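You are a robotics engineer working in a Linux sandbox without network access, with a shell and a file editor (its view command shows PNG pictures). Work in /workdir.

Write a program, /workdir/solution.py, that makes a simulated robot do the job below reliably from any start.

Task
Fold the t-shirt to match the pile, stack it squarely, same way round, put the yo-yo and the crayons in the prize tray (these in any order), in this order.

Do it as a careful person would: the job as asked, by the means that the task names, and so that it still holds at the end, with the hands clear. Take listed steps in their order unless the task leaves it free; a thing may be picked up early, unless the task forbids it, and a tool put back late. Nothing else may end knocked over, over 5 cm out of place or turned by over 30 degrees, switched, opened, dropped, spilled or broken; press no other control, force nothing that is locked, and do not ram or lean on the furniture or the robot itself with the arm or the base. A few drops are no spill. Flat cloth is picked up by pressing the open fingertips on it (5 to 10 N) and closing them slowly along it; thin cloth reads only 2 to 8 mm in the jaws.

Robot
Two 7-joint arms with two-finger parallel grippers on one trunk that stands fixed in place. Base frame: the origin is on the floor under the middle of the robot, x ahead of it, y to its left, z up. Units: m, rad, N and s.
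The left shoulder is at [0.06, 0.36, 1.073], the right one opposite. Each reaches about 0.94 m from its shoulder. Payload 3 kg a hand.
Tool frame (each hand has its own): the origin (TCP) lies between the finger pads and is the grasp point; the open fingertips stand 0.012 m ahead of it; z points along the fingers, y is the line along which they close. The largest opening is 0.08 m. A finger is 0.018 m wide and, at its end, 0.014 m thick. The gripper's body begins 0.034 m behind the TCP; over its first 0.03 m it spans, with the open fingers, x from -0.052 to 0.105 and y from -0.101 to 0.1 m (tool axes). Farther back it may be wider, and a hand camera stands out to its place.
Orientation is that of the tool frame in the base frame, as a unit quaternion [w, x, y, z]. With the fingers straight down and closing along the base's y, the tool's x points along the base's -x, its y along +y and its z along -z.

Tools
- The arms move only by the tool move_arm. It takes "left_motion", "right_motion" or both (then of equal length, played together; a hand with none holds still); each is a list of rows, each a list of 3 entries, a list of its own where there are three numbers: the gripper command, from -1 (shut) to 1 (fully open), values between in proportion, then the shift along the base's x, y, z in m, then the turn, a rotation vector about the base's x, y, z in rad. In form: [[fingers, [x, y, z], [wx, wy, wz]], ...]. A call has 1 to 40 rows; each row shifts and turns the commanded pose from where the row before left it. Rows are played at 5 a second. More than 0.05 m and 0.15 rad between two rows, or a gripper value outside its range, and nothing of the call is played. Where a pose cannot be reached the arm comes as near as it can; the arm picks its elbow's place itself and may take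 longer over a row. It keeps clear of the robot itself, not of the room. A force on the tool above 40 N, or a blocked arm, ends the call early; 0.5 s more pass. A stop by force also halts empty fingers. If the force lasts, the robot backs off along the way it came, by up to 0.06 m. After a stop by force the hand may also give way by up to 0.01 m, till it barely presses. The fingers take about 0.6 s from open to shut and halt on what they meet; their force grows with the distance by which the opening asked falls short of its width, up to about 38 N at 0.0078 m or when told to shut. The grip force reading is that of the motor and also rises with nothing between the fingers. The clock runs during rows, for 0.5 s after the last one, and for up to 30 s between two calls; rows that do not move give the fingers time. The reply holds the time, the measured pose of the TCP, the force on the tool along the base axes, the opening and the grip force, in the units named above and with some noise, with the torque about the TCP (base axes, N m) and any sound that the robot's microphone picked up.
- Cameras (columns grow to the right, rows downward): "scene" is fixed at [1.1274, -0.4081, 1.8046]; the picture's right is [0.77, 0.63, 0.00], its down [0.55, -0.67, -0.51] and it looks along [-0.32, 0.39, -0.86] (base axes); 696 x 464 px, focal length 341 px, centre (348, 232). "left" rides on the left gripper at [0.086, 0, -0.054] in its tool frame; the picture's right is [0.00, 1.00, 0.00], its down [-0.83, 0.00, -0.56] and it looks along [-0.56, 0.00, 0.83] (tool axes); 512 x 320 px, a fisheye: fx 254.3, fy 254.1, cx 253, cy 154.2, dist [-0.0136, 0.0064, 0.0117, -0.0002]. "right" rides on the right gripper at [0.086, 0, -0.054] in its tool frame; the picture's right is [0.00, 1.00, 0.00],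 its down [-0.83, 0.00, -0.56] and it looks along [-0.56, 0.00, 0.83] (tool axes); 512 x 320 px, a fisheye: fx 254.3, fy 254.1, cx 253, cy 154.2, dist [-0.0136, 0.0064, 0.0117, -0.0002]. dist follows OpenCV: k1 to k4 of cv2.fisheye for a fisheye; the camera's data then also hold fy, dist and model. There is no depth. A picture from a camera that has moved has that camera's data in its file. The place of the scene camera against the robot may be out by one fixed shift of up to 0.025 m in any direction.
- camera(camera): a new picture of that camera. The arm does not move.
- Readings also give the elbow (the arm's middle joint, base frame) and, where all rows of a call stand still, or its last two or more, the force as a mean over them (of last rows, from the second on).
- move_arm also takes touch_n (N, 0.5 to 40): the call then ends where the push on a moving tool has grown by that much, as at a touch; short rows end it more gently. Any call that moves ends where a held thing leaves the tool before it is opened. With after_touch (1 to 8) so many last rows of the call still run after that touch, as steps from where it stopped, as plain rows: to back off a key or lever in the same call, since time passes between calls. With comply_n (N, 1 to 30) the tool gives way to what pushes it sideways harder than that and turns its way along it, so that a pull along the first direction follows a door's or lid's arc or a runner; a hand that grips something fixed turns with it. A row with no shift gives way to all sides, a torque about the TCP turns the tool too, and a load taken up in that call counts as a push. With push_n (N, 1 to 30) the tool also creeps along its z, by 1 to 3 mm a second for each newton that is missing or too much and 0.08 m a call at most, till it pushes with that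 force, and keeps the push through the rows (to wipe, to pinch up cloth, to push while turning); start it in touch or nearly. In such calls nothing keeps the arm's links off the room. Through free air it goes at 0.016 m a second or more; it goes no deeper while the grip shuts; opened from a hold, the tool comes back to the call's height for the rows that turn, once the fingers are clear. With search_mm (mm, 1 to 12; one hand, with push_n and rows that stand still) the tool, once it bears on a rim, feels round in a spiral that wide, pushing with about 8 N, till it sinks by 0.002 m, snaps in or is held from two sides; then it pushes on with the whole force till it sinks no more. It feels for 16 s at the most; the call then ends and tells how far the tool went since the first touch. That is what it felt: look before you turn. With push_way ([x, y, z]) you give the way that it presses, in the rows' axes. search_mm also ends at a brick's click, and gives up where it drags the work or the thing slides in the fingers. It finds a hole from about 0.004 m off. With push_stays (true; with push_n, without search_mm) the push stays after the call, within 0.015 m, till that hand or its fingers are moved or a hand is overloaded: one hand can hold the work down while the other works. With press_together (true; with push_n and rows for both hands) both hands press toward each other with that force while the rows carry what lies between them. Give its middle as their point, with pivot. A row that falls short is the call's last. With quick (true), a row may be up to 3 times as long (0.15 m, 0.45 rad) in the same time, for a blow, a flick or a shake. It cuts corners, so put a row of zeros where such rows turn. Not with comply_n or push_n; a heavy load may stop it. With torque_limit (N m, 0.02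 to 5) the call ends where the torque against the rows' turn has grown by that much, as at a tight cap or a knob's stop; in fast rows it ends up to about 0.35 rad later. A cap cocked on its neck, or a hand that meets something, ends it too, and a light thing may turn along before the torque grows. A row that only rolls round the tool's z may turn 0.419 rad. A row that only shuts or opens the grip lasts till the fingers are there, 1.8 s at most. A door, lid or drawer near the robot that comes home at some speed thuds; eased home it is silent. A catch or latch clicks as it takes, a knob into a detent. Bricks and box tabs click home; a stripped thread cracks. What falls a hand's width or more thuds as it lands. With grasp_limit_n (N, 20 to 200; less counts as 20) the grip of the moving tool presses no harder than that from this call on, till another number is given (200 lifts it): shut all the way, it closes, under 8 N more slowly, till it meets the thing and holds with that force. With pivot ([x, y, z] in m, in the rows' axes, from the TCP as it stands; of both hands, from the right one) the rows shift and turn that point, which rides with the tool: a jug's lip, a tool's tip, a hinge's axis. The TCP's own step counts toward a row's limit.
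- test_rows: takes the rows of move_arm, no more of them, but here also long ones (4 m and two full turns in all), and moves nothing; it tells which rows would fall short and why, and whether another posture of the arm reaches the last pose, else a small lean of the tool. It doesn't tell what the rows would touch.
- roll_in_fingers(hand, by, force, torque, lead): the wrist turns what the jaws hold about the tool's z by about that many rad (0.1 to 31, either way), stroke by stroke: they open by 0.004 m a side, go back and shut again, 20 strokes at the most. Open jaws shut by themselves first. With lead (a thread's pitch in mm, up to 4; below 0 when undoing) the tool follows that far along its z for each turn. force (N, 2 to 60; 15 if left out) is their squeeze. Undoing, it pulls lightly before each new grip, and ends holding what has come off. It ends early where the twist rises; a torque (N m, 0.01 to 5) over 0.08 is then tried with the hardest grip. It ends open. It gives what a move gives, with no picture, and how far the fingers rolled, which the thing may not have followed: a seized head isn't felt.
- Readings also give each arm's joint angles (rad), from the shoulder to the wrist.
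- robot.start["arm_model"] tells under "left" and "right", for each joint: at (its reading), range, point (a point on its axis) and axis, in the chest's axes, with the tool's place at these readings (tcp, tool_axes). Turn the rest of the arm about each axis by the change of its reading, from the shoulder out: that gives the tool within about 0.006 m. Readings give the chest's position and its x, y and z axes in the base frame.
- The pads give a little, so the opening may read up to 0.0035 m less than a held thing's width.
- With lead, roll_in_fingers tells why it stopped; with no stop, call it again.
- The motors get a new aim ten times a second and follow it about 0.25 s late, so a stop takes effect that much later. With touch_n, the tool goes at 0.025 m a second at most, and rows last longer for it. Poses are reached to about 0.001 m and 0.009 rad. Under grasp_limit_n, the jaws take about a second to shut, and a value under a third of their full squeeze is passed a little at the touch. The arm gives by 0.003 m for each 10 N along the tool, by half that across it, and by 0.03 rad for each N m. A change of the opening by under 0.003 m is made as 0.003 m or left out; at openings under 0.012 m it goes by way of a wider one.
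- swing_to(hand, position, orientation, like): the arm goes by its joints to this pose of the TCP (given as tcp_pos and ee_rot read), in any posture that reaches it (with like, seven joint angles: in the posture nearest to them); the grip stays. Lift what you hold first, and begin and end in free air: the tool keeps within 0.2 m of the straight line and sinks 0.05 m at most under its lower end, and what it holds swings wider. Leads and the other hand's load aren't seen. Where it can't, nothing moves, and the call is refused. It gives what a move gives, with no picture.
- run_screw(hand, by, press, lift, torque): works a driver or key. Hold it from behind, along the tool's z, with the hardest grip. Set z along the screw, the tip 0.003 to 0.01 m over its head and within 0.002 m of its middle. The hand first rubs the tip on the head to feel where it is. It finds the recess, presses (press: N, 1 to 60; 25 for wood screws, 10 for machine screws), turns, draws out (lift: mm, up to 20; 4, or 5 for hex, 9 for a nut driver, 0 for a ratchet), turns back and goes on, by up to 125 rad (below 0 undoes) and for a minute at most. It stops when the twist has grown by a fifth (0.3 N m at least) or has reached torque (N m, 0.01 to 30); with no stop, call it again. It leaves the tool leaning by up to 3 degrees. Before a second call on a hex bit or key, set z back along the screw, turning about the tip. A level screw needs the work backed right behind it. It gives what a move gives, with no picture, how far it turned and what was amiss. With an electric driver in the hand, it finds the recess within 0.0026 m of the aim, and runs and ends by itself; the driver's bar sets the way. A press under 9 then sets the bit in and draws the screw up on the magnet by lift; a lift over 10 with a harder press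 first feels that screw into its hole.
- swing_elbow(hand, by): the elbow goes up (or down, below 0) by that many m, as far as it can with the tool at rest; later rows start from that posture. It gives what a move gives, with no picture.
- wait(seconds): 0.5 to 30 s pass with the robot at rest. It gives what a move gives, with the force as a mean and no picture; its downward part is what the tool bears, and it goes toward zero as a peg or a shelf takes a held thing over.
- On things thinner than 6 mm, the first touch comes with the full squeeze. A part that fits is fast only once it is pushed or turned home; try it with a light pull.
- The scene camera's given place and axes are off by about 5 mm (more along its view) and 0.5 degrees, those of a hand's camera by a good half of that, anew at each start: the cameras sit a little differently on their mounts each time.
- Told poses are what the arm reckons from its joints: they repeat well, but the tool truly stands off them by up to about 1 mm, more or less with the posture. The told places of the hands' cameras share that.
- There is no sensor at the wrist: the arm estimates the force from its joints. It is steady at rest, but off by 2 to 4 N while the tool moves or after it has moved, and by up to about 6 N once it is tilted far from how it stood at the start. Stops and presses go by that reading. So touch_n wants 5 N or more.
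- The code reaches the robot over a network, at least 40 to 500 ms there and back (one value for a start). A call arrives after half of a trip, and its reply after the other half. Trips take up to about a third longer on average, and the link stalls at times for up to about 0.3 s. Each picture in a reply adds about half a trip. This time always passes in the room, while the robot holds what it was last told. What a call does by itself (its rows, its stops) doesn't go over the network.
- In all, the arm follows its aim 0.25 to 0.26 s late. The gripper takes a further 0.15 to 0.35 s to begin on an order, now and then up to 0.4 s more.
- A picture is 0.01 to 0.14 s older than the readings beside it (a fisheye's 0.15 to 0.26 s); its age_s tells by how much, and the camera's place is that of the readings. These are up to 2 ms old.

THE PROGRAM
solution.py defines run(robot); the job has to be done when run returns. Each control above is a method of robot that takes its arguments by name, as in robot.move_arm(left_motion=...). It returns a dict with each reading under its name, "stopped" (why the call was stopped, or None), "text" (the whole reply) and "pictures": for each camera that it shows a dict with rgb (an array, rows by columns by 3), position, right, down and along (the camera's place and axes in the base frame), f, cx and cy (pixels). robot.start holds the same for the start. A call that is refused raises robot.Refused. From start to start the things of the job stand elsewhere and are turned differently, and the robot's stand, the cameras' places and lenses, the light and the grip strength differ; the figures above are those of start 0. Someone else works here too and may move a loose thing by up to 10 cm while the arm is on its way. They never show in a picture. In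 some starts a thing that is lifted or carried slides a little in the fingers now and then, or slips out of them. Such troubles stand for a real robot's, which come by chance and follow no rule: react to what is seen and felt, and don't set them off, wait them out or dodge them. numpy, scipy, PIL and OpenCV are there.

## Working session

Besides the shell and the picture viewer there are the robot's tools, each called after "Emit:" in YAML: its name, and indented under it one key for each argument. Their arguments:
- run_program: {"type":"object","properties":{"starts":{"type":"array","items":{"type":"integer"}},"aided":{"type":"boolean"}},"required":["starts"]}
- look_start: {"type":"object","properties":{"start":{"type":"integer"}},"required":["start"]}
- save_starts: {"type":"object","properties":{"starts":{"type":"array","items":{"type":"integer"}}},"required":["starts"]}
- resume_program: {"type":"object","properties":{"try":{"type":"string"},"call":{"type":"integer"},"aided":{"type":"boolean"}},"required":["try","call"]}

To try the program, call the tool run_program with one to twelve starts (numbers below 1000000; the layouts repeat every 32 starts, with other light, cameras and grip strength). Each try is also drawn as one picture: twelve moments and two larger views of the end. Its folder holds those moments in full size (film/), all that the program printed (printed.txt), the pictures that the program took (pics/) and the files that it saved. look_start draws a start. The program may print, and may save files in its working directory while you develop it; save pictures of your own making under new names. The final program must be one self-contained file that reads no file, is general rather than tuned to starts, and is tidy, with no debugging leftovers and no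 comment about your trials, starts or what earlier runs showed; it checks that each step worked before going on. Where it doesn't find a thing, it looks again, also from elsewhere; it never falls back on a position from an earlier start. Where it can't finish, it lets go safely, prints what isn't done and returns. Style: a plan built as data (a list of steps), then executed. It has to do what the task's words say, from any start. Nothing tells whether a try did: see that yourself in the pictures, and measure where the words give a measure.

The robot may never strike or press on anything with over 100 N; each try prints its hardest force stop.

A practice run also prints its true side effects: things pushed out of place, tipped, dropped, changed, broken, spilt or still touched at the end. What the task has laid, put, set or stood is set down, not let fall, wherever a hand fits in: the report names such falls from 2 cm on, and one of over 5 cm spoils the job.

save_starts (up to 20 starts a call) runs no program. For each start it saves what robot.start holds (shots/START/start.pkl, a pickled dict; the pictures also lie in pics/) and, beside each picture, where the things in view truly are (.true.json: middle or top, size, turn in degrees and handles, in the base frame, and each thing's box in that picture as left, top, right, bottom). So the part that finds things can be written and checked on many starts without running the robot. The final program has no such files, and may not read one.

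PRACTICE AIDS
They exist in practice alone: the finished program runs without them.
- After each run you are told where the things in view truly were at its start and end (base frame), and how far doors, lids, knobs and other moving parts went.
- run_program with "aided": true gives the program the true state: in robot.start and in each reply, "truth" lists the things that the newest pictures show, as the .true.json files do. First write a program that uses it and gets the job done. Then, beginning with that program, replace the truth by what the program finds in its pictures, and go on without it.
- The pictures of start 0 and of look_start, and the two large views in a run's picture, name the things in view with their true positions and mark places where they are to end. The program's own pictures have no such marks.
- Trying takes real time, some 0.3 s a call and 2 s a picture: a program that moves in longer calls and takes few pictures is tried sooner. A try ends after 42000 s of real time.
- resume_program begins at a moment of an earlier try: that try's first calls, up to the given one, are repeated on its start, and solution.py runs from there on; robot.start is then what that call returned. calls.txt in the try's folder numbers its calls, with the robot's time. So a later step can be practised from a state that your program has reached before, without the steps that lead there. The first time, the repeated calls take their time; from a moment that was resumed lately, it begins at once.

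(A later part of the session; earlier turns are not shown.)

```bash
cd /workdir; cat src/g_toys.py dev/e7.py
```

```text
# ---------------------------------------------------------------- the toys

TOY_FORCE = 20
TRAY_FLOOR = 0.004
CARRY_HEIGHT = 0.042
LIFTED = np.array([0, 0, CARRY_HEIGHT, 0, 0, 0])


class ToyHandler(Folder):
    def locate(self, name, picture):
        """Updates a thing's place from a picture that shows the whole of it."""
        view = picture.from_above(self.table.z + 0.7 * HEIGHT[name])
        found = [blob for blob in things_in(view, name, self.table.from_edge > -0.02)[:1] if wholly_seen(blob, view)]
        if found:
            self.table.things[name] = Box.around(GRID[found[0]])
            log('   found', name, self.table.things[name]); draw(self, picture, None, along_edges(self.table.things[name].corners(), 0.008), 0.7 * HEIGHT[name], self.table.things[name].centre, (150, 120))  #dbg
        return bool(found)

    def find(self, name):
        last, extent = self.table.things[name].centre, Box.around(GRID[self.table.top]).facing(0)
        sweep = [(extent.place(extent.size * share), 0.55) for share in product((0.1, -0.2), (0.25, 0, -0.25))]
        for target, height in [(last, 0.32), (last + [0.05, 0], 0.55), *sweep]:
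            if self.locate(name, self.look(target, height)):
                if length(self.table.things[name].centre - target) > 0.04 or height > 0.4:
                    self.locate(name, self.look(self.table.things[name].centre, 0.32))
                return self.table.things[name]
        raise Trouble(f'the {name} is not in sight')

    def grasps(self, name, hand):
        """For each tilt of the hand, the best way to take the toy across its width: (cost, tilt, pose)."""
        toy, found = self.table.things[name], []
        closings = way(np.arange(0, np.pi, np.pi / 12) if name == 'yo-yo' else np.array([toy.angle + np.pi / 2]))
        yaws = np.concatenate([yaws_for(hand, toy.centre, closing) for closing in closings])
        position = at_height(toy.centre, self.table.z + 0.018)
        for tilt in np.arange(-0.8, 0.45, 0.1):
            poses = [np.r_[position, yaw, tilt * way(yaw)] for yaw in yaws if not overstretch(hand, position, tilt * way(yaw))]
            costs = [10 * self.table.clash(pose, WIDE_OPEN, [name]) + 0.004 * abs(pose[3] - middle_yaw(hand, pose)) for pose in poses]
            if poses:
                found.append((min(costs) + 0.03 * abs(tilt), tilt, poses[np.argmin(costs)]))
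        return found

    def plan_carry(self, name, places, misfit, floor):
        """The best (cost, hand, pose to take, pose to put) for moving a toy to one of the places, keeping it level.

        misfit(places, corners) rates the places, given the toy's corners about its middle."""
        toy, plans = self.table.things[name], []
        for hand in SIDE:
            for (cost, tilt, take), twist in product(self.grasps(name, hand), np.arange(-2.4, 2.5, 0.15)):
                yaw = middle_yaw(hand, places.mean(0)) + twist
                put = np.r_[0, 0, take[2] + floor, yaw, tilt * way(yaw)]
                rim = way(np.arange(8) * np.pi / 4) * toy.size[1] / 2 if name == 'yo-yo' else along_edges(toy.corners(), 0.02) - toy.centre
                costs = cost + misfit(places, turned(rim, yaw - take[3])) + 0.002 * abs(yaw - take[3])
                costs += 10 * (overstretch(hand, at_height(places, put[2]), put[4:]) > 0)
                costs += 10 * (np.abs(yaw - middle_yaw(hand, places)) > YAW_PLAY)
                best = np.argsort(costs)[:25]
                if costs[best[0]] < min([1] + [plan[0] for plan in plans]):
                    costs = costs[best] + 10 * self.table.clash(put, toy.size[1] + 0.008, [name], at_height(places[best], 0))
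                    plans.append((costs.min(), hand, take, np.r_[places[best[costs.argmin()]], put[2:]]))
        return min(plans, key=lambda plan: plan[0], default=None)

    def way_between(self, name, hand, take, put):
        """Poses low over the table from one place to another, by way of a point that keeps hand and toy off other things."""
        vias = np.vstack([(take + put)[:2] / 2, GRID[::16, ::16][self.table.from_edge[::16, ::16] > 0.03]])
        costs, poses = 0.01 * (length(vias - take[:2]) + length(vias - put[:2])), []
        for share in np.linspace(0, 1, 13):
            pose = take + share * (put - take) + LIFTED
            shifts = at_height((vias - vias[0]) * (1 - abs(2 * share - 1)), 0)
            places = pose[:3] + shifts
            costs += self.table.clash(pose, WIDE_OPEN, [name], shifts - [0, 0, 0.01]) + 3 * overstretch(hand, places, pose[4:])
            for cloth in {'pile', 'shirt'} & set(self.table.things):
                costs += np.maximum(0.055 - self.table.things[cloth].outside(places[:, :2]), 0)
            poses.append(pose + np.pad(shifts, ((0, 0), (0, 3))))
        return np.array(poses)[:, costs.argmin()]

    def carry(self, name, hand, take, put):
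        arms, toy = self.arms, self.table.things[name]
        log('carry', name, hand, take, put)  #dbg
        arms.gap[hand] = WIDE_OPEN
        arms.travel({**ASIDE, hand: shifted(hand, take, -0.06 * tool_axes(take)[:, 2])}, self.table.z + 0.14)
        arms.move({hand: take}, speed=0.02, touch_n=10)
        view = arms.picture(hand).from_above(take[2])
        between = view['seen'] & (length(GRID - take[:2]) < 0.02)
        log('   between', between.sum(), view['table'][between].sum())  #dbg
        if length((arms.pose(hand) - take)[:3]) > 0.006 or (view['table'] & between).sum() > 0.6 * between.sum():
            raise Trouble(f'the {name} is not between the fingers')
        arms.jaws([hand], 0, grasp_limit_n=TOY_FORCE)
        if abs(arms.width(hand) - toy.size[1]) > 0.015:
            raise Trouble(f'the {name} is not in the jaws')
        arms.move({hand: self.way_between(name, hand, take, put)}, speed=0.15, ease=2)
        arms.move({hand: put - [0, 0, 0.001, 0, 0, 0]}, speed=0.012, touch_n=7)
        if arms.pose(hand)[2] > put[2] + 0.012:
            arms.move({hand: self.way_between(name, hand, put, take)}, speed=0.15, ease=2)
            raise Trouble(f'something is in the way of the {name}')
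        arms.jaws([hand], arms.width(hand) + 0.01)
        arms.move({hand: shifted(hand, arms.pose(hand), [0, 0, 0.06])}, speed=0.1)
        self.table.things[name] = Box(put[:2], toy.size, toy.angle + put[3] - take[3])

    def put_in_tray(self, name):
        """Where no hand reaches both the toy and the tray, the toy is passed on by way of the table."""
        others = [self.table.things[other] for other in TOYS if other != name]
        for _ in range(4):
            tray, toy = self.find('tray'), self.find(name)
            if tray.outside(toy.centre) < -0.02:
                return
            first = all(tray.outside(other.centre) > 0 for other in others)

            def in_tray(spots, rim):
                outline = spots[:, None] + rim
                margin = np.min([-tray.outside(outline) - 0.003] + [other.outside(outline) for other in others], (0, 2))
                left_free = np.abs(tray.local(outline)[..., 0]).min(1) if first else 0.015
                return 10 * np.maximum(0.006 - margin, 0) + np.maximum(0.015 - margin, 0) + 3 * np.maximum(0.015 - left_free, 0)

            def on_table(spots, rim):
                spare = np.min([reach_to_spare(hand, spots, UPRIGHT_REACH) for hand in SIDE], 0)
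                return 3 * np.maximum(0.13 - self.table.room(spots, [name]), 0) + 3 * np.maximum(0.03 - spare, 0) + 0.02 * length(spots - tray.centre)
            plan = self.plan_carry(name, GRID[::2, ::2][tray.outside(GRID[::2, ::2]) < -0.02], in_tray, TRAY_FLOOR)
            nearest = max(SIDE, key=lambda hand: reach_to_spare(hand, tray.centre))
            if (not plan or plan[0] > 0.06) and reach_to_spare(nearest, toy.centre, UPRIGHT_REACH) < 0:
                plan = self.plan_carry(name, GRID[::8, ::8][self.table.from_edge[::8, ::8] > 0.1], on_table, 0)
            log('plan', plan)  #dbg
            if not plan:
                raise Trouble(f'the {name} is out of reach')
            self.carry(name, *plan[1:])
        raise Trouble(f'the {name} is not in the tray')

    def back_off(self):
        """Sets down what the hands hold and takes them away."""
        arms = self.arms
        for hand in SIDE:
            if not arms.gap[hand] and arms.width(hand) > 0.025:
                arms.touch_down(hand, arms.pose(hand)[2] - self.table.z - 0.015)
        holding = [hand for hand in SIDE if not arms.gap[hand] and arms.pose(hand)[2] > self.table.z + 0.1]
        if holding:
            arms.move({hand: shifted(hand, arms.pose(hand), [0, 0, self.table.z + 0.09 - arms.pose(hand)[2]]) for hand in holding}, speed=0.12)
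        if shut := [hand for hand in SIDE if not arms.gap[hand]]:
            self.let_go(shut)

    def clear_work_area(self):
        """Moves aside any toy that lies where the shirt is to be spread."""
        fold_line = np.array([[0, -self.half_width], [HEM[0], -self.half_width]])
        _, neck, angle = self.lay_site(('right', 'left'), fold_line, self.table.things['pile'].centre, True, TOYS)
        area, heap = Box.around(neck + turned(PATTERN, angle), angle), self.table.things['shirt']
        places = GRID[::8, ::8][self.table.from_edge[::8, ::8] > 0.05]
        places = places[heap.outside(places) > 0.08]
        for name in TOYS:
            toy = self.table.things[name]
            if area.outside(toy.corners()).min() < 0.04:
                toy = self.find(name)

                def misfit(spots, rim):
                    outline = spots[:, None] + rim
                    return (np.maximum(0.11 - area.outside(outline).min(1), 0) + 0.03 * length(spots - toy.centre)
                            + 3 * np.maximum(0.035 - self.table.room(outline, [name]).min(1), 0))
                plan = self.plan_carry(name, places, misfit, 0)
                log('park', name, area, plan)  #dbg
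                if plan:
                    self.carry(name, *plan[1:])


def run(robot):
    try: main(robot)
    except Trouble as e: print('trouble', e); log('trouble', e)
def budget(w, t=5600):
    if time.time() - w.arms.t0 > t: raise SystemExit
def retry(w, f, n=3):
    for i in range(n):
        try: return f()
        except Trouble as e:
            log('trouble', e); w.back_off()
            if i == n - 1: raise
def see_box(w, centre, direction, h=0.42):
    s = w.shirt_in(w.look(centre, h))
    core = Box.around(GRID[opened(s.blob, 0.05)]).facing(direction)
    log('   box', core, Box.around(s.outline, core.angle)); save(w, core)
    return core
def save(w, core=None):
    pickle.dump((w.table.__dict__ | {'things': {n: (b.centre, b.size, b.angle) for n, b in w.table.things.items()}}, core and (core.centre, core.size, core.angle)), open('state%d.pkl' % w.arms.calls, 'wb'))
def pair(box, end, inset=(0.02, 0.022)):
    return [box.place((box.size / 2 - inset) * [end, sg]) for sg in (1, -1)]
def see_pile(w, extra=0.0, tag=''):
    old = w.table.things['pile']; p = w.look(old.centre, 0.4); v = p.from_above(w.table.z + 0.75 * w.table.pile_height + extra)
    blob = things_in(v, 'cloth', old.outside(GRID) < 0.05)[0]; L = lettering(blob, v)
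    box = Box.around(GRID[blob]); box = box.facing(0)
    log('pile', box, 'letters', len(L), len(L) and Box.around(L), len(L) and box.local(L.mean(0)))
    draw(w, p, None, along_edges((old if extra else box).corners(), 0.008), w.table.pile_height + extra, old.centre + [0, 0.1], tag=tag); save(w)
    return box
def hem_over(w, strip, pile):
    hinge = strip.place([-0.003, 0])
    w.fold_over(pair(strip, -1), hinge, way(strip.angle), 4)
    return see_box(w, hinge + 0.12 * way(strip.angle), strip.angle, 0.35)
def turn_over(w, b, pile, least):
    d = way(pile.angle)
    for off in np.arange(least, 0.5, 0.02):
        target = Box(pile.place([0, off]), b.size, pile.angle); base = 0.006 + w.table.pile_height * (off < 0.22)
        routes = lay_routes(pair(b, -1)[::-1], np.array(pair(target, -1, (0.034, 0.02))), [0.215] * 2, -d, layers=8, base=base)
        if reach_to_spare('left', routes[0][-1]) < -0.02: continue
        try: paths = w.plan_paths([{h: Grip(way(b.angle), r) for h, r in zip(SIDE, routes)}], 1.4); break
        except Trouble: pass
    else: raise Trouble('no turn over')
    log('offset', off); w.pinch(paths); w.lift_and_lay(paths); w.let_go(paths, -0.02 * d)
    see_pile(w, 0.012, 'two hands, offset %.2f' % off)
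    return target, off
def one_hand(w, b, pile, mode, floor=0.0):
    h = 'right'; H = w.table.pile_height
    loc = (b.size / 2 - 0.022) * {'side': (0, -1), 'fold': (-1, 0)}[mode[0]]; d = turned(unit(loc), pile.angle)
    p, q, turn = b.place(loc), pile.place(loc) - 0.012 * d, wrap(pile.angle - b.angle)
    if mode[1] == 'lift': route, = lay_routes([p], [q], [2 * length(loc) + 0.015], d, turn, 8, H + 0.006)
    else: route = np.array([np.r_[p + f * (q - p), up, f * turn] for f, up in ((0, floor + pinch_height(8)), (0.05, H + mode[1]), (0.6, H + mode[1]), (0.97, H + 0.035), (1, H + 0.028))])
    paths = w.plan_paths([{h: Grip(turned(unit(loc), b.angle), route)}]); w.pinch(paths)
    if mode[1] == 'lift': w.lift_and_lay(paths)
    else: w.arms.move({h: paths[h][1:3]}, speed=0.1, ease=2); snap(w); w.arms.move({h: paths[h][3:]}, speed=0.1, ease=2)
    w.let_go(paths, 0.02 * d)
    see_pile(w, 0.012, str(mode))
def main(robot):
    if os.getcwd().endswith('start88'): Worker.pinch = lambda *a: sys.exit()
    st = int(os.getcwd().split('start')[-1]); k = (list(STARTS) + [st]).index(st); least, mode = STARTS.get(st, STARTS[24])
    w = ToyHandler(robot); w.ease_off = (0.0, 0.005)[k % 2]
    w.survey(); w.feel_table(); pile = w.table.things['pile']
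    w.table.pile_height = w.feel_height(max(pile.corners(0.05), key=lambda c: reach_to_spare('right', c)), w.table.z + 0.06) - w.table.z
    pile = w.table.things['pile'] = see_pile(w); w.half_width = pile.size[1] / 2 - 0.002; log('pile height', w.table.pile_height)
    retry(w, w.clear_work_area, 4)
    def sides(): w.fold_first_side(); return w.fold_second_side()
    see = w.see_shirt
    def see2():
        s = see()
        if time.time() - w.arms.t0 > 4300: raise Trouble('budget')
        return s
    w.see_shirt = see2
    s = retry(w, sides, 2)
    b = hem_over(w, see_box(w, s.place([-0.235, 0]), s.angle), pile); off = 1
    if least is not None:
        b, off = turn_over(w, b, pile, least)
        if off > 0.24: b = see_box(w, b.centre, b.angle, 0.35)
    if off > 0: one_hand(w, b, pile, mode, w.table.pile_height * (off < 0.2))
    w.table.pile_height += 0.025; del w.table.things['shirt']
    for name in TOYS: retry(w, lambda: w.put_in_tray(name), 4)
    w.arms.travel(ASIDE, w.table.z + 0.2)
STARTS = {24: (0, ('side', 0.04)), 32: (0, ('side', 0.04)), 9: (0, ('side', 0.04)), 19: (0.14, ('side', 0.035)), 25: (0.14, ('side', 0.06)), 56: (0.28, ('side', 0.05)),
          22: (0.28, ('side', 0.1)), 50: (0.28, ('side', 'lift')), 30: (0.28, ('side', 'lift')), 17: (None, ('fold', 'lift')), 20: (None, ('fold', 'lift')), 49: (None, ('fold', 'lift'))}
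```

```bash
cd /workdir; cat tmp/all.txt | cut -c1-200 | head -120; ls runs/018_start9; cat dev/mont.py dev/ed.py
```

```text
0 16s sim272 diag flat side strip bundle turned one toys0 off[0.005 0.012] trouble the crayons is out of reach
1 24s sim339 cr17 yr17 diag flat!yo-yo side strip bundle turned one cr21 yr21 toys2 off[0.013 0.014] 
2 26s sim370 cr17 yr17 one diag flat!yo-yo side strip bundle turned one cr21 yr21 toys2 off[0.004 0.011] 
3 22s sim348 yl17 diag flat side strip bundle turned one cl17 cr21 yr21 toys2 off[0.014 0.014] 
4 30s sim392 cl17 yl17 diag flat side strip bundle turned cl17 cr21 yl17 yr21 toys2 off[0.014 0.002] 
5 5s sim20  toys0 off[0.126 0.662] trouble not found: pile
6 20s sim243 yl17 diag flat side strip bundle turned!yo-yo toys0 off[0.014 0.242] trouble the cloth is out of reach
7 37s sim579 yl17 diag flat side side side side side side side side side side toys0 off[-0.01   0.502] trouble the shirt would not lie flat
8 28s sim368 cl17 yl17 diag flat side strip bundle turned one cl17 cr21 yr21 toys2 off[0.013 0.014] 
9 55s sim344 cl17 yr17 diag flat side strip bundle turned cl17 cr21 yr21 toys2 off[0.013 0.002] 
10 65s sim381 cl17 yl17 diag flat side strip bundle turned cl17 cr21 yl17 yr21 toys2 off[0.014 0.001] 
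11 44s sim381 yl17 diag flat side strip bundle turned one cl17 cr21 yl17 yr21 toys2 off[0.014 0.014] 
12 43s sim414 cl17 yl17 one diag flat side strip bundle turned one cl17 cr21 yr21 toys2 off[0.013 0.014] 
13 34s sim370 cl17 yl17 diag flat side strip bundle turned one cl17 cr21 yr21 toys2 off[0.013 0.014] 
14 33s sim375 cl17 yl17 diag flat side strip bundle turned cl17 cr21 yl17 yr21 toys2 off[0.014 0.002] 
15 27s sim363 yl17 diag flat side strip bundle turned cl17 cr21 yl17 yr21 toys2 off[0.014 0.002] 
16 30s sim352 cr17 yr17 diag flat side strip bundle turned one cr21 yr21 toys2 off[0.006 0.011] 
17 24s sim347 cl17 yr17 diag flat side strip bundle one cl17 cr21 yr21 toys2 off[ 0.017 -0.002] 
18 22s sim354 yl17 diag flat side strip bundle turned cl17 cr21 yl17 yr21 toys2 off[0.014 0.002] 
19 26s sim374 cl17 yl17 diag flat side strip bundle turned one cl17 cr21 yr21 toys2 off[0.014 0.014] 
20 22s sim331 yl17 diag flat side strip bundle one cl17 cr21 yr21 toys2 off[ 0.017 -0.001] 
21 17s sim281 yl17 diag flat side strip bundle turned one toys0 off[0.014 0.014] trouble the crayons is out of reach
22 21s sim359 yl17 diag flat side strip bundle turned one cl17 cr21 yr21 toys2 off[0.004 0.012] 
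23 30s sim572 yl17 diag flat side side side side side side side side side side toys0 off[-0.064  0.583] trouble the shirt would not lie flat
24 23s sim375 yl17 diag flat side strip bundle turned one cl17 cr21 yl17 yr21 toys2 off[0.013 0.013] 
25 21s sim345 yl17 diag flat side strip bundle turned one cl17 cr21 yr21 toys2 off[0.013 0.014] 
26 21s sim361 yl17 one diag flat side strip bundle turned one cr21 yr21 toys2 off[0.014 0.014] 
27 27s sim394 cl17 yl17 diag flat side strip bundle turned one cl17 cr21 yl17 yr21 toys2 off[0.014 0.014] 
28 22s sim359 yl17 diag flat side strip bundle turned cl17 cr21 yl17 yr21 toys2 off[0.013 0.001] 
29 22s sim362 yl17 diag flat side strip bundle turned cl17 cr21 yl17 yr21 toys2 off[0.013 0.002] 
30 25s sim381 yl17 diag flat side strip bundle turned one cl17 cr21 yl17 yr21 toys2 off[0.004 0.012] 
31 26s sim392 cl17 yl17 diag flat side strip bundle!pile turned one cl17 cr21 yr21 toys2 off[-0.008  0.011] 
32 22s sim359 yl17 diag flat side strip bundle turned cl17 cr21 yl17 yr21 toys2 off[0.014 0.002] 
33 34s sim570 cl17 yl17 diag flat side side side side side side side side side side toys0 off[-0.056  0.465] trouble the shirt would not lie flat
34 19s sim327 yr17 one diag flat side strip bundle turned one toys0 off[0.004 0.012] trouble the crayons is out of reach
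35 22s sim339 yl17 diag flat side strip bundle turned one cr21 yr21 toys2 off[0.014 0.014] 
36 26s sim376 cl17 yl17 diag flat side strip bundle turned cl17 cr21 yl17 yr21 toys2 off[0.014 0.002] 
37 25s sim379 cl17 yr17 diag flat side strip bundle turned one cl17 cr21 yr21 toys2 off[0.014 0.014] 
38 25s sim378 cl17 yl17 diag flat side strip bundle turned cl17 cr21 yl17 yr21 toys2 off[0.014 0.002] 
39 22s sim360 yl17 diag flat side strip bundle turned cl17 cr21 yl17 yr21 toys2 off[0.014 0.002] 
40 19s sim340 cr17 yr17 diag flat side strip bundle turned one cr21 yr21 toys2 off[0.004 0.012] 
41 20s sim342 cr17 yr17 diag flat side strip bundle turned one cr21 yr21 toys2 off[0.014 0.014] 
42 20s sim334 yl17 diag flat side side side side side!yo-yo+crayons+edge one!yo-yo+crayons+leaf toys0 off[0.128 0.746] trouble the cloth is out of reach
43 29s sim375 cl17 yr17 diag flat side strip bundle turned!crayons one cr21 yr17 yr21 toys2 off[0.013 0.013] 
44 29s sim345 cl17 yl17 diag flat side strip bundle turned!yo-yo one cr21 yr21 toys2 off[0.005 0.011] 
45 44s sim371 cl17 yl17 diag flat side strip bundle turned!yo-yo one cl17 cr21 yr21 toys2 off[0.013 0.013] 
46 61s sim564 yl17 diag flat side side side side side side side side side side toys0 off[0.001 0.475] trouble the shirt would not lie flat
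47 48s sim350 yl17 diag flat side strip bundle turned one cl17 cr21 yr21 toys2 off[0.014 0.014] 
48 48s sim349 cr17 yr17 diag flat side strip bundle turned one cr21 yr21 toys2 off[0.005 0.012] 
49 28s sim326 cl17 yr17 diag flat side strip bundle one cr21 yr21 toys2 off[ 0.016 -0.002] 
50 29s sim346 yl17 diag flat side strip bundle turned one cl17 cr21 yr21 toys2 off[0.005 0.012] 
51 33s sim375 cl17 yl17 diag flat side strip bundle turned one cl17 cr21 yr21 toys2 off[0.013 0.014] 
52 27s sim394 cl17 yl17 diag flat side strip bundle turned one cl17 cr21 yl17 yr21 toys2 off[0.014 0.014] 
53 28s sim387 cl17 yl17 diag flat side strip bundle turned one cl17 cr21 yl17 yr21 toys2 off[0.013 0.014] 
54 22s sim359 yl17 diag flat side strip bundle turned one cl17 cr21 yr21 toys2 off[0.014 0.014] 
55 28s sim538 diag flat side side side side side side side side side side toys0 off[-0.083  0.435] trouble the shirt would not lie flat
56 23s sim377 yl17 diag flat side strip bundle turned one cl17 cr21 yl17 yr21 toys2 off[0.003 0.011] 
57 22s sim352 yl17 diag flat side strip bundle turned cl17 cr21 yl17 yr21 toys2 off[0.014 0.002] 
58 24s sim344 cr17 yr17 diag flat side strip bundle turned one cr21 yr21 toys2 off[0.013 0.014] 
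59 28s sim387 cl17 yr17 one diag flat side strip bundle turned one cr21 yr21 toys2 off[0.013 0.014] 
60 23s sim360 yl17 diag flat side strip bundle turned cl17 cr21 yl17 yr21 toys2 off[0.014 0.002] 
61 22s sim365 yl17 diag flat side strip bundle turned cl17 cr21 yl17 yr21 toys2 off[0.015 0.001] 
62 25s sim354 cl17 yr17 diag flat side strip bundle turned cl17 cr21 yr21 toys2 off[0.013 0.002] 
63 26s sim370 cl17 yl17 diag flat side strip bundle turned one cl17 cr21 yr21 toys2 off[0.014 0.014] 
64 22s sim352 yl17 diag flat side strip bundle turned one cl17 cr21 yr21 toys2 off[0.013 0.014] 
65 26s sim368 cr17 yr17 one diag flat!yo-yo side strip bundle turned one cr21 yr21 toys2 off[0.013 0.014] 
66 18s sim326 yr17 one diag flat side strip bundle turned one toys0 off[0.004 0.012] trouble the crayons is out of reach
67 23s sim358 yl17 diag flat side strip bundle turned one cl17 cr21 yr21 toys2 off[0.003 0.012] 
68 22s sim370 yl17 diag flat side strip bundle turned cl17 cr21 yl17 yr21 toys2 off[0.014 0.003] 
69 21s sim269 cl17 yl17 diag!leaf+edge flat!leaf side!leaf side!leaf side!leaf toys0 off[0.208 0.682] trouble the cloth is out of reach
70 27s sim399 cl17 yl17 diag flat side strip bundle turned one cl17 cr21 yl17 yr21 toys2 off[0.013 0.014] 
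71 30s sim578 yl17 diag flat side side side side side side side side side side toys0 off[-0.01   0.503] trouble the shirt would not lie flat
72 19s sim242 cr17 yr17 diag flat side strip bundle toys0 off[-0.107  0.48 ] trouble no turn over
73 24s sim347 cr17 yr17 diag flat side strip bundle turned one cr21 yr21 toys2 off[0.014 0.014] 
74 25s sim378 cl17 yl17 diag flat side strip bundle turned cl17 cr21 yl17 yr21 toys2 off[0.013 0.002] 
75 23s sim363 yl17 diag flat side strip bundle turned one cl17 cr21 yr21 toys2 off[0.005 0.012] 
76 25s sim335 cl17 yr17 diag flat side strip bundle turned!crayons one cr21 yr21 toys2 off[0.013 0.014] 
77 25s sim388 cl17 yl17 diag flat side strip bundle turned one cl17 cr21 yl17 yr21 toys2 off[0.014 0.014] 
78 26s sim381 cl17 yl17 diag flat side strip bundle turned cl17 cr21 yl17 yr21 toys2 off[0.014 0.002] 
79 21s sim352 yl17 diag flat side strip bundle turned one cl17 cr21 yr21 toys2 off[0.014 0.014] 
80 21s sim358 yl17 diag flat side strip bundle turned cl17 cr21 yl17 yr21 toys2 off[0.013 0.002] 
81 23s sim362 cl17 yr17 diag flat side strip bundle turned one cl17 cr21 yr21 toys2 off[0.013 0.014] 
82 21s sim360 yl17 diag flat side strip bundle turned cl17 cr21 yl17 yr21 toys2 off[0.014 0.003] 
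83 25s sim375 cl17 yl17 diag flat side strip bundle turned one cl17 cr21 yr21 toys2 off[0.014 0.014] 
84 24s sim394 cl17 yl17 diag flat side strip bundle turned one cl17 cr21 yl17 yr21 toys2 off[0.013 0.014] 
85 27s sim392 cl17 yl17 diag flat side strip bundle turned one cl17 cr21 yl17 yr21 toys2 off[0.012 0.015] 
86 24s sim385 yl17 one diag flat side strip bundle turned one cl17 cr21 yr21 toys2 off[0.014 0.014] 
87 22s sim368 yl17 diag flat side strip bundle turned one cl17 cr21 yl17 yr21 toys2 off[0.014 0.014] 
88 24s sim386 yl17 diag flat side strip bundle turned one cl17 cr21 yl17 yr21 toys2 off[0.003 0.013] 
89 21s sim352 yl17 diag flat side strip bundle turned cl17 cr21 yl17 yr21 toys2 off[0.014 0.003] 
90 23s sim360 yl17 one diag flat side strip bundle turned one cr21 yr21 toys2 off[0.014 0.014] 
91 27s sim386 cl17 yr17 one diag flat side strip bundle turned one cr21 yr21 toys2 off[0.013 0.014] 
92 24s sim359 yl17 diag flat side strip bundle turned cl17 cr21 yl17 yr21 toys2 off[0.014 0.002] 
93 21s sim363 yl17 diag flat side strip bundle turned cl17 cr21 yl17 yr21 toys2 off[0.013 0.002] 
94 23s sim360 yl17 diag flat side strip bundle turned cl17 cr21 yl17 yr21 toys2 off[0.014 0.002] 
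95 25s sim386 cl17 yl17 diag flat side strip bundle turned one cl17 cr21 yr21 toys2 off[0.013 0.014] 
96 17s sim284 diag flat side strip bundle turned one toys0 off[0.004 0.012] trouble the crayons is out of reach
97 7s sim104 one!pile+edge one toys0 off[0.139 0.355] trouble the cloth is out of reach
98 16s sim294 yr17 diag flat side strip bundle turned one toys0 off[0.005 0.011] trouble the crayons is out of reach
99 16s sim237 yl17 diag flat side strip bundle turned toys0 off[0.014 0.202] trouble the cloth is out of reach
100 20s sim349 yl17 diag flat side strip bundle turned cl17 cr21 yl21 toys2 off[0.014 0.002] 
101 14s sim99 cl17 yl17 toys0 off[-0.024  0.658] trouble the cloth is out of reach
102 27s sim378 cl17 yl17 diag flat side strip bundle turned cl17 cr21 yl17 yr21 toys2 off[0.014 0.002] 
103 32s sim576 yl17 diag flat side side side side side side side side side side toys0 off[-0.007  0.517] trouble the shirt would not lie flat
104 25s sim393 cl17 yl17 diag flat side strip bundle turned one cl17 cr21 yl17 yr21 toys2 off[0.014 0.014] 
105 27s sim378 cl17 yl17 diag flat side strip bundle turned cl17 cr21 yl17 yr21 toys2 off[0.014 0.002] 
106 26s sim381 cl17 yl17 diag flat side strip bundle turned cl17 cr21 yl17 yr21 toys2 off[0.013 0.002] 
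107 27s sim382 yl17 diag flat side strip bundle turned one cl17 cr21 yl17 yr21 toys2 off[0.014 0.014] 
108 24s sim339 cl17 yr17 diag flat side strip bundle turned!crayons one cr21 yr21 toys2 off[0.005 0.012] 
109 23s sim369 yl17 diag flat side strip bundle turned one cl17 cr21 yl17 yr21 toys2 off[0.014 0.013] 
133 24s sim382 cl17 yr17 diag flat side strip bundle turned one cl17 cr21 yr21 toys2 off[0.014 0.014] 
165 6s sim24  toys0 off[0.05  0.703] trouble not found: pile
calls.txt
film
film.png
log.txt
o005.png
o006.png
o008.png
o010.png
o012.png
o014.png
o016.png
o018.png
o019.png
o020.png
o022.png
o023.png
o024.png
o026.png
o027.png
o029.png
o030.png
o032.png
o033.png
o035.png
o036.png
p001_left.pkl
p001_left.png
p002_right.pkl
p002_right.png
p003_left.pkl
p003_left.png
p004_right.pkl
p004_right.png
p005_right.pkl
p005_right.png
p006_left.pkl
p006_left.png
p007_left.pkl
p007_left.png
p008_left.pkl
p008_left.png
p009_left.pkl
p009_left.png
p010_left.pkl
p010_left.png
p012_left.pkl
p012_left.png
p014_left.pkl
p014_left.png
p016_left.pkl
p016_left.png
p018_left.pkl
p018_left.png
p019_left.pkl
p019_left.png
p020_right.pkl
p020_right.png
p022_right.pkl
p022_right.png
p023_right.pkl
p023_right.png
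p024_left.pkl
p024_left.png
p025_left.pkl
p025_left.png
p026_right.pkl
p026_right.png
p027_right.pkl
p027_right.png
p028_right.pkl
p028_right.png
p029_right.pkl
p029_right.png
p030_right.pkl
p030_right.png
p031_right.pkl
p031_right.png
p032_right.pkl
p032_right.png
p033_right.pkl
p033_right.png
p034_right.pkl
p034_right.png
p035_right.pkl
p035_right.png
p036_right.pkl
p036_right.png
p037_right.pkl
p037_right.png
pics
printed.txt
s011.png
s013.png
s015.png
s017.png
s021.png
solution.py
state100.pkl
state111.pkl
state15.pkl
state91.pkl
import sys,glob,cv2,numpy as np,os
# mont.py out scale cols files...
out,sc,cols=sys.argv[1],float(sys.argv[2]),int(sys.argv[3])
ims=[]
for f in sys.argv[4:]:
    im=cv2.imread(f)
    if im is None: continue
    if f.endswith('_left.png') or f.endswith('_right.png'): im=im[::-1,::-1].copy()
    if ims:
        H,W=ims[0].shape[:2]; k=min(W/im.shape[1],H/im.shape[0])
        r=cv2.resize(im,None,fx=k,fy=k,interpolation=cv2.INTER_AREA if k<1 else cv2.INTER_CUBIC)[:H,:W]
        im=np.zeros_like(ims[0]); im[:r.shape[0],:r.shape[1]]=r
    else: im=cv2.resize(im,None,fx=sc,fy=sc,interpolation=cv2.INTER_AREA if sc<1 else cv2.INTER_CUBIC)
    parts=f.split('/'); lab=(parts[1].replace('start','s')+' ' if parts[0]=='runs' else '')+os.path.basename(f)[:-4]
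    cv2.putText(im,lab,(3,13),0,0.42,(0,0,0),3);cv2.putText(im,lab,(3,13),0,0.42,(0,255,255),1)
    ims.append(im)
while len(ims)%cols: ims.append(np.zeros_like(ims[0]))
cv2.imwrite(out,np.vstack([np.hstack(ims[i:i+cols]) for i in range(0,len(ims),cols)]))
def sub(f,a,b):
    f='/workdir/'+f; s=open(f).read(); assert a in s,(f,a[:60]); open(f,'w').write(s.replace(a,b))
def between(f,a,b,new):
    f='/workdir/'+f; s=open(f).read(); i=s.index(a); j=s.index(b,i) if b else len(s); open(f,'w').write(s[:i]+new+s[j:])
```

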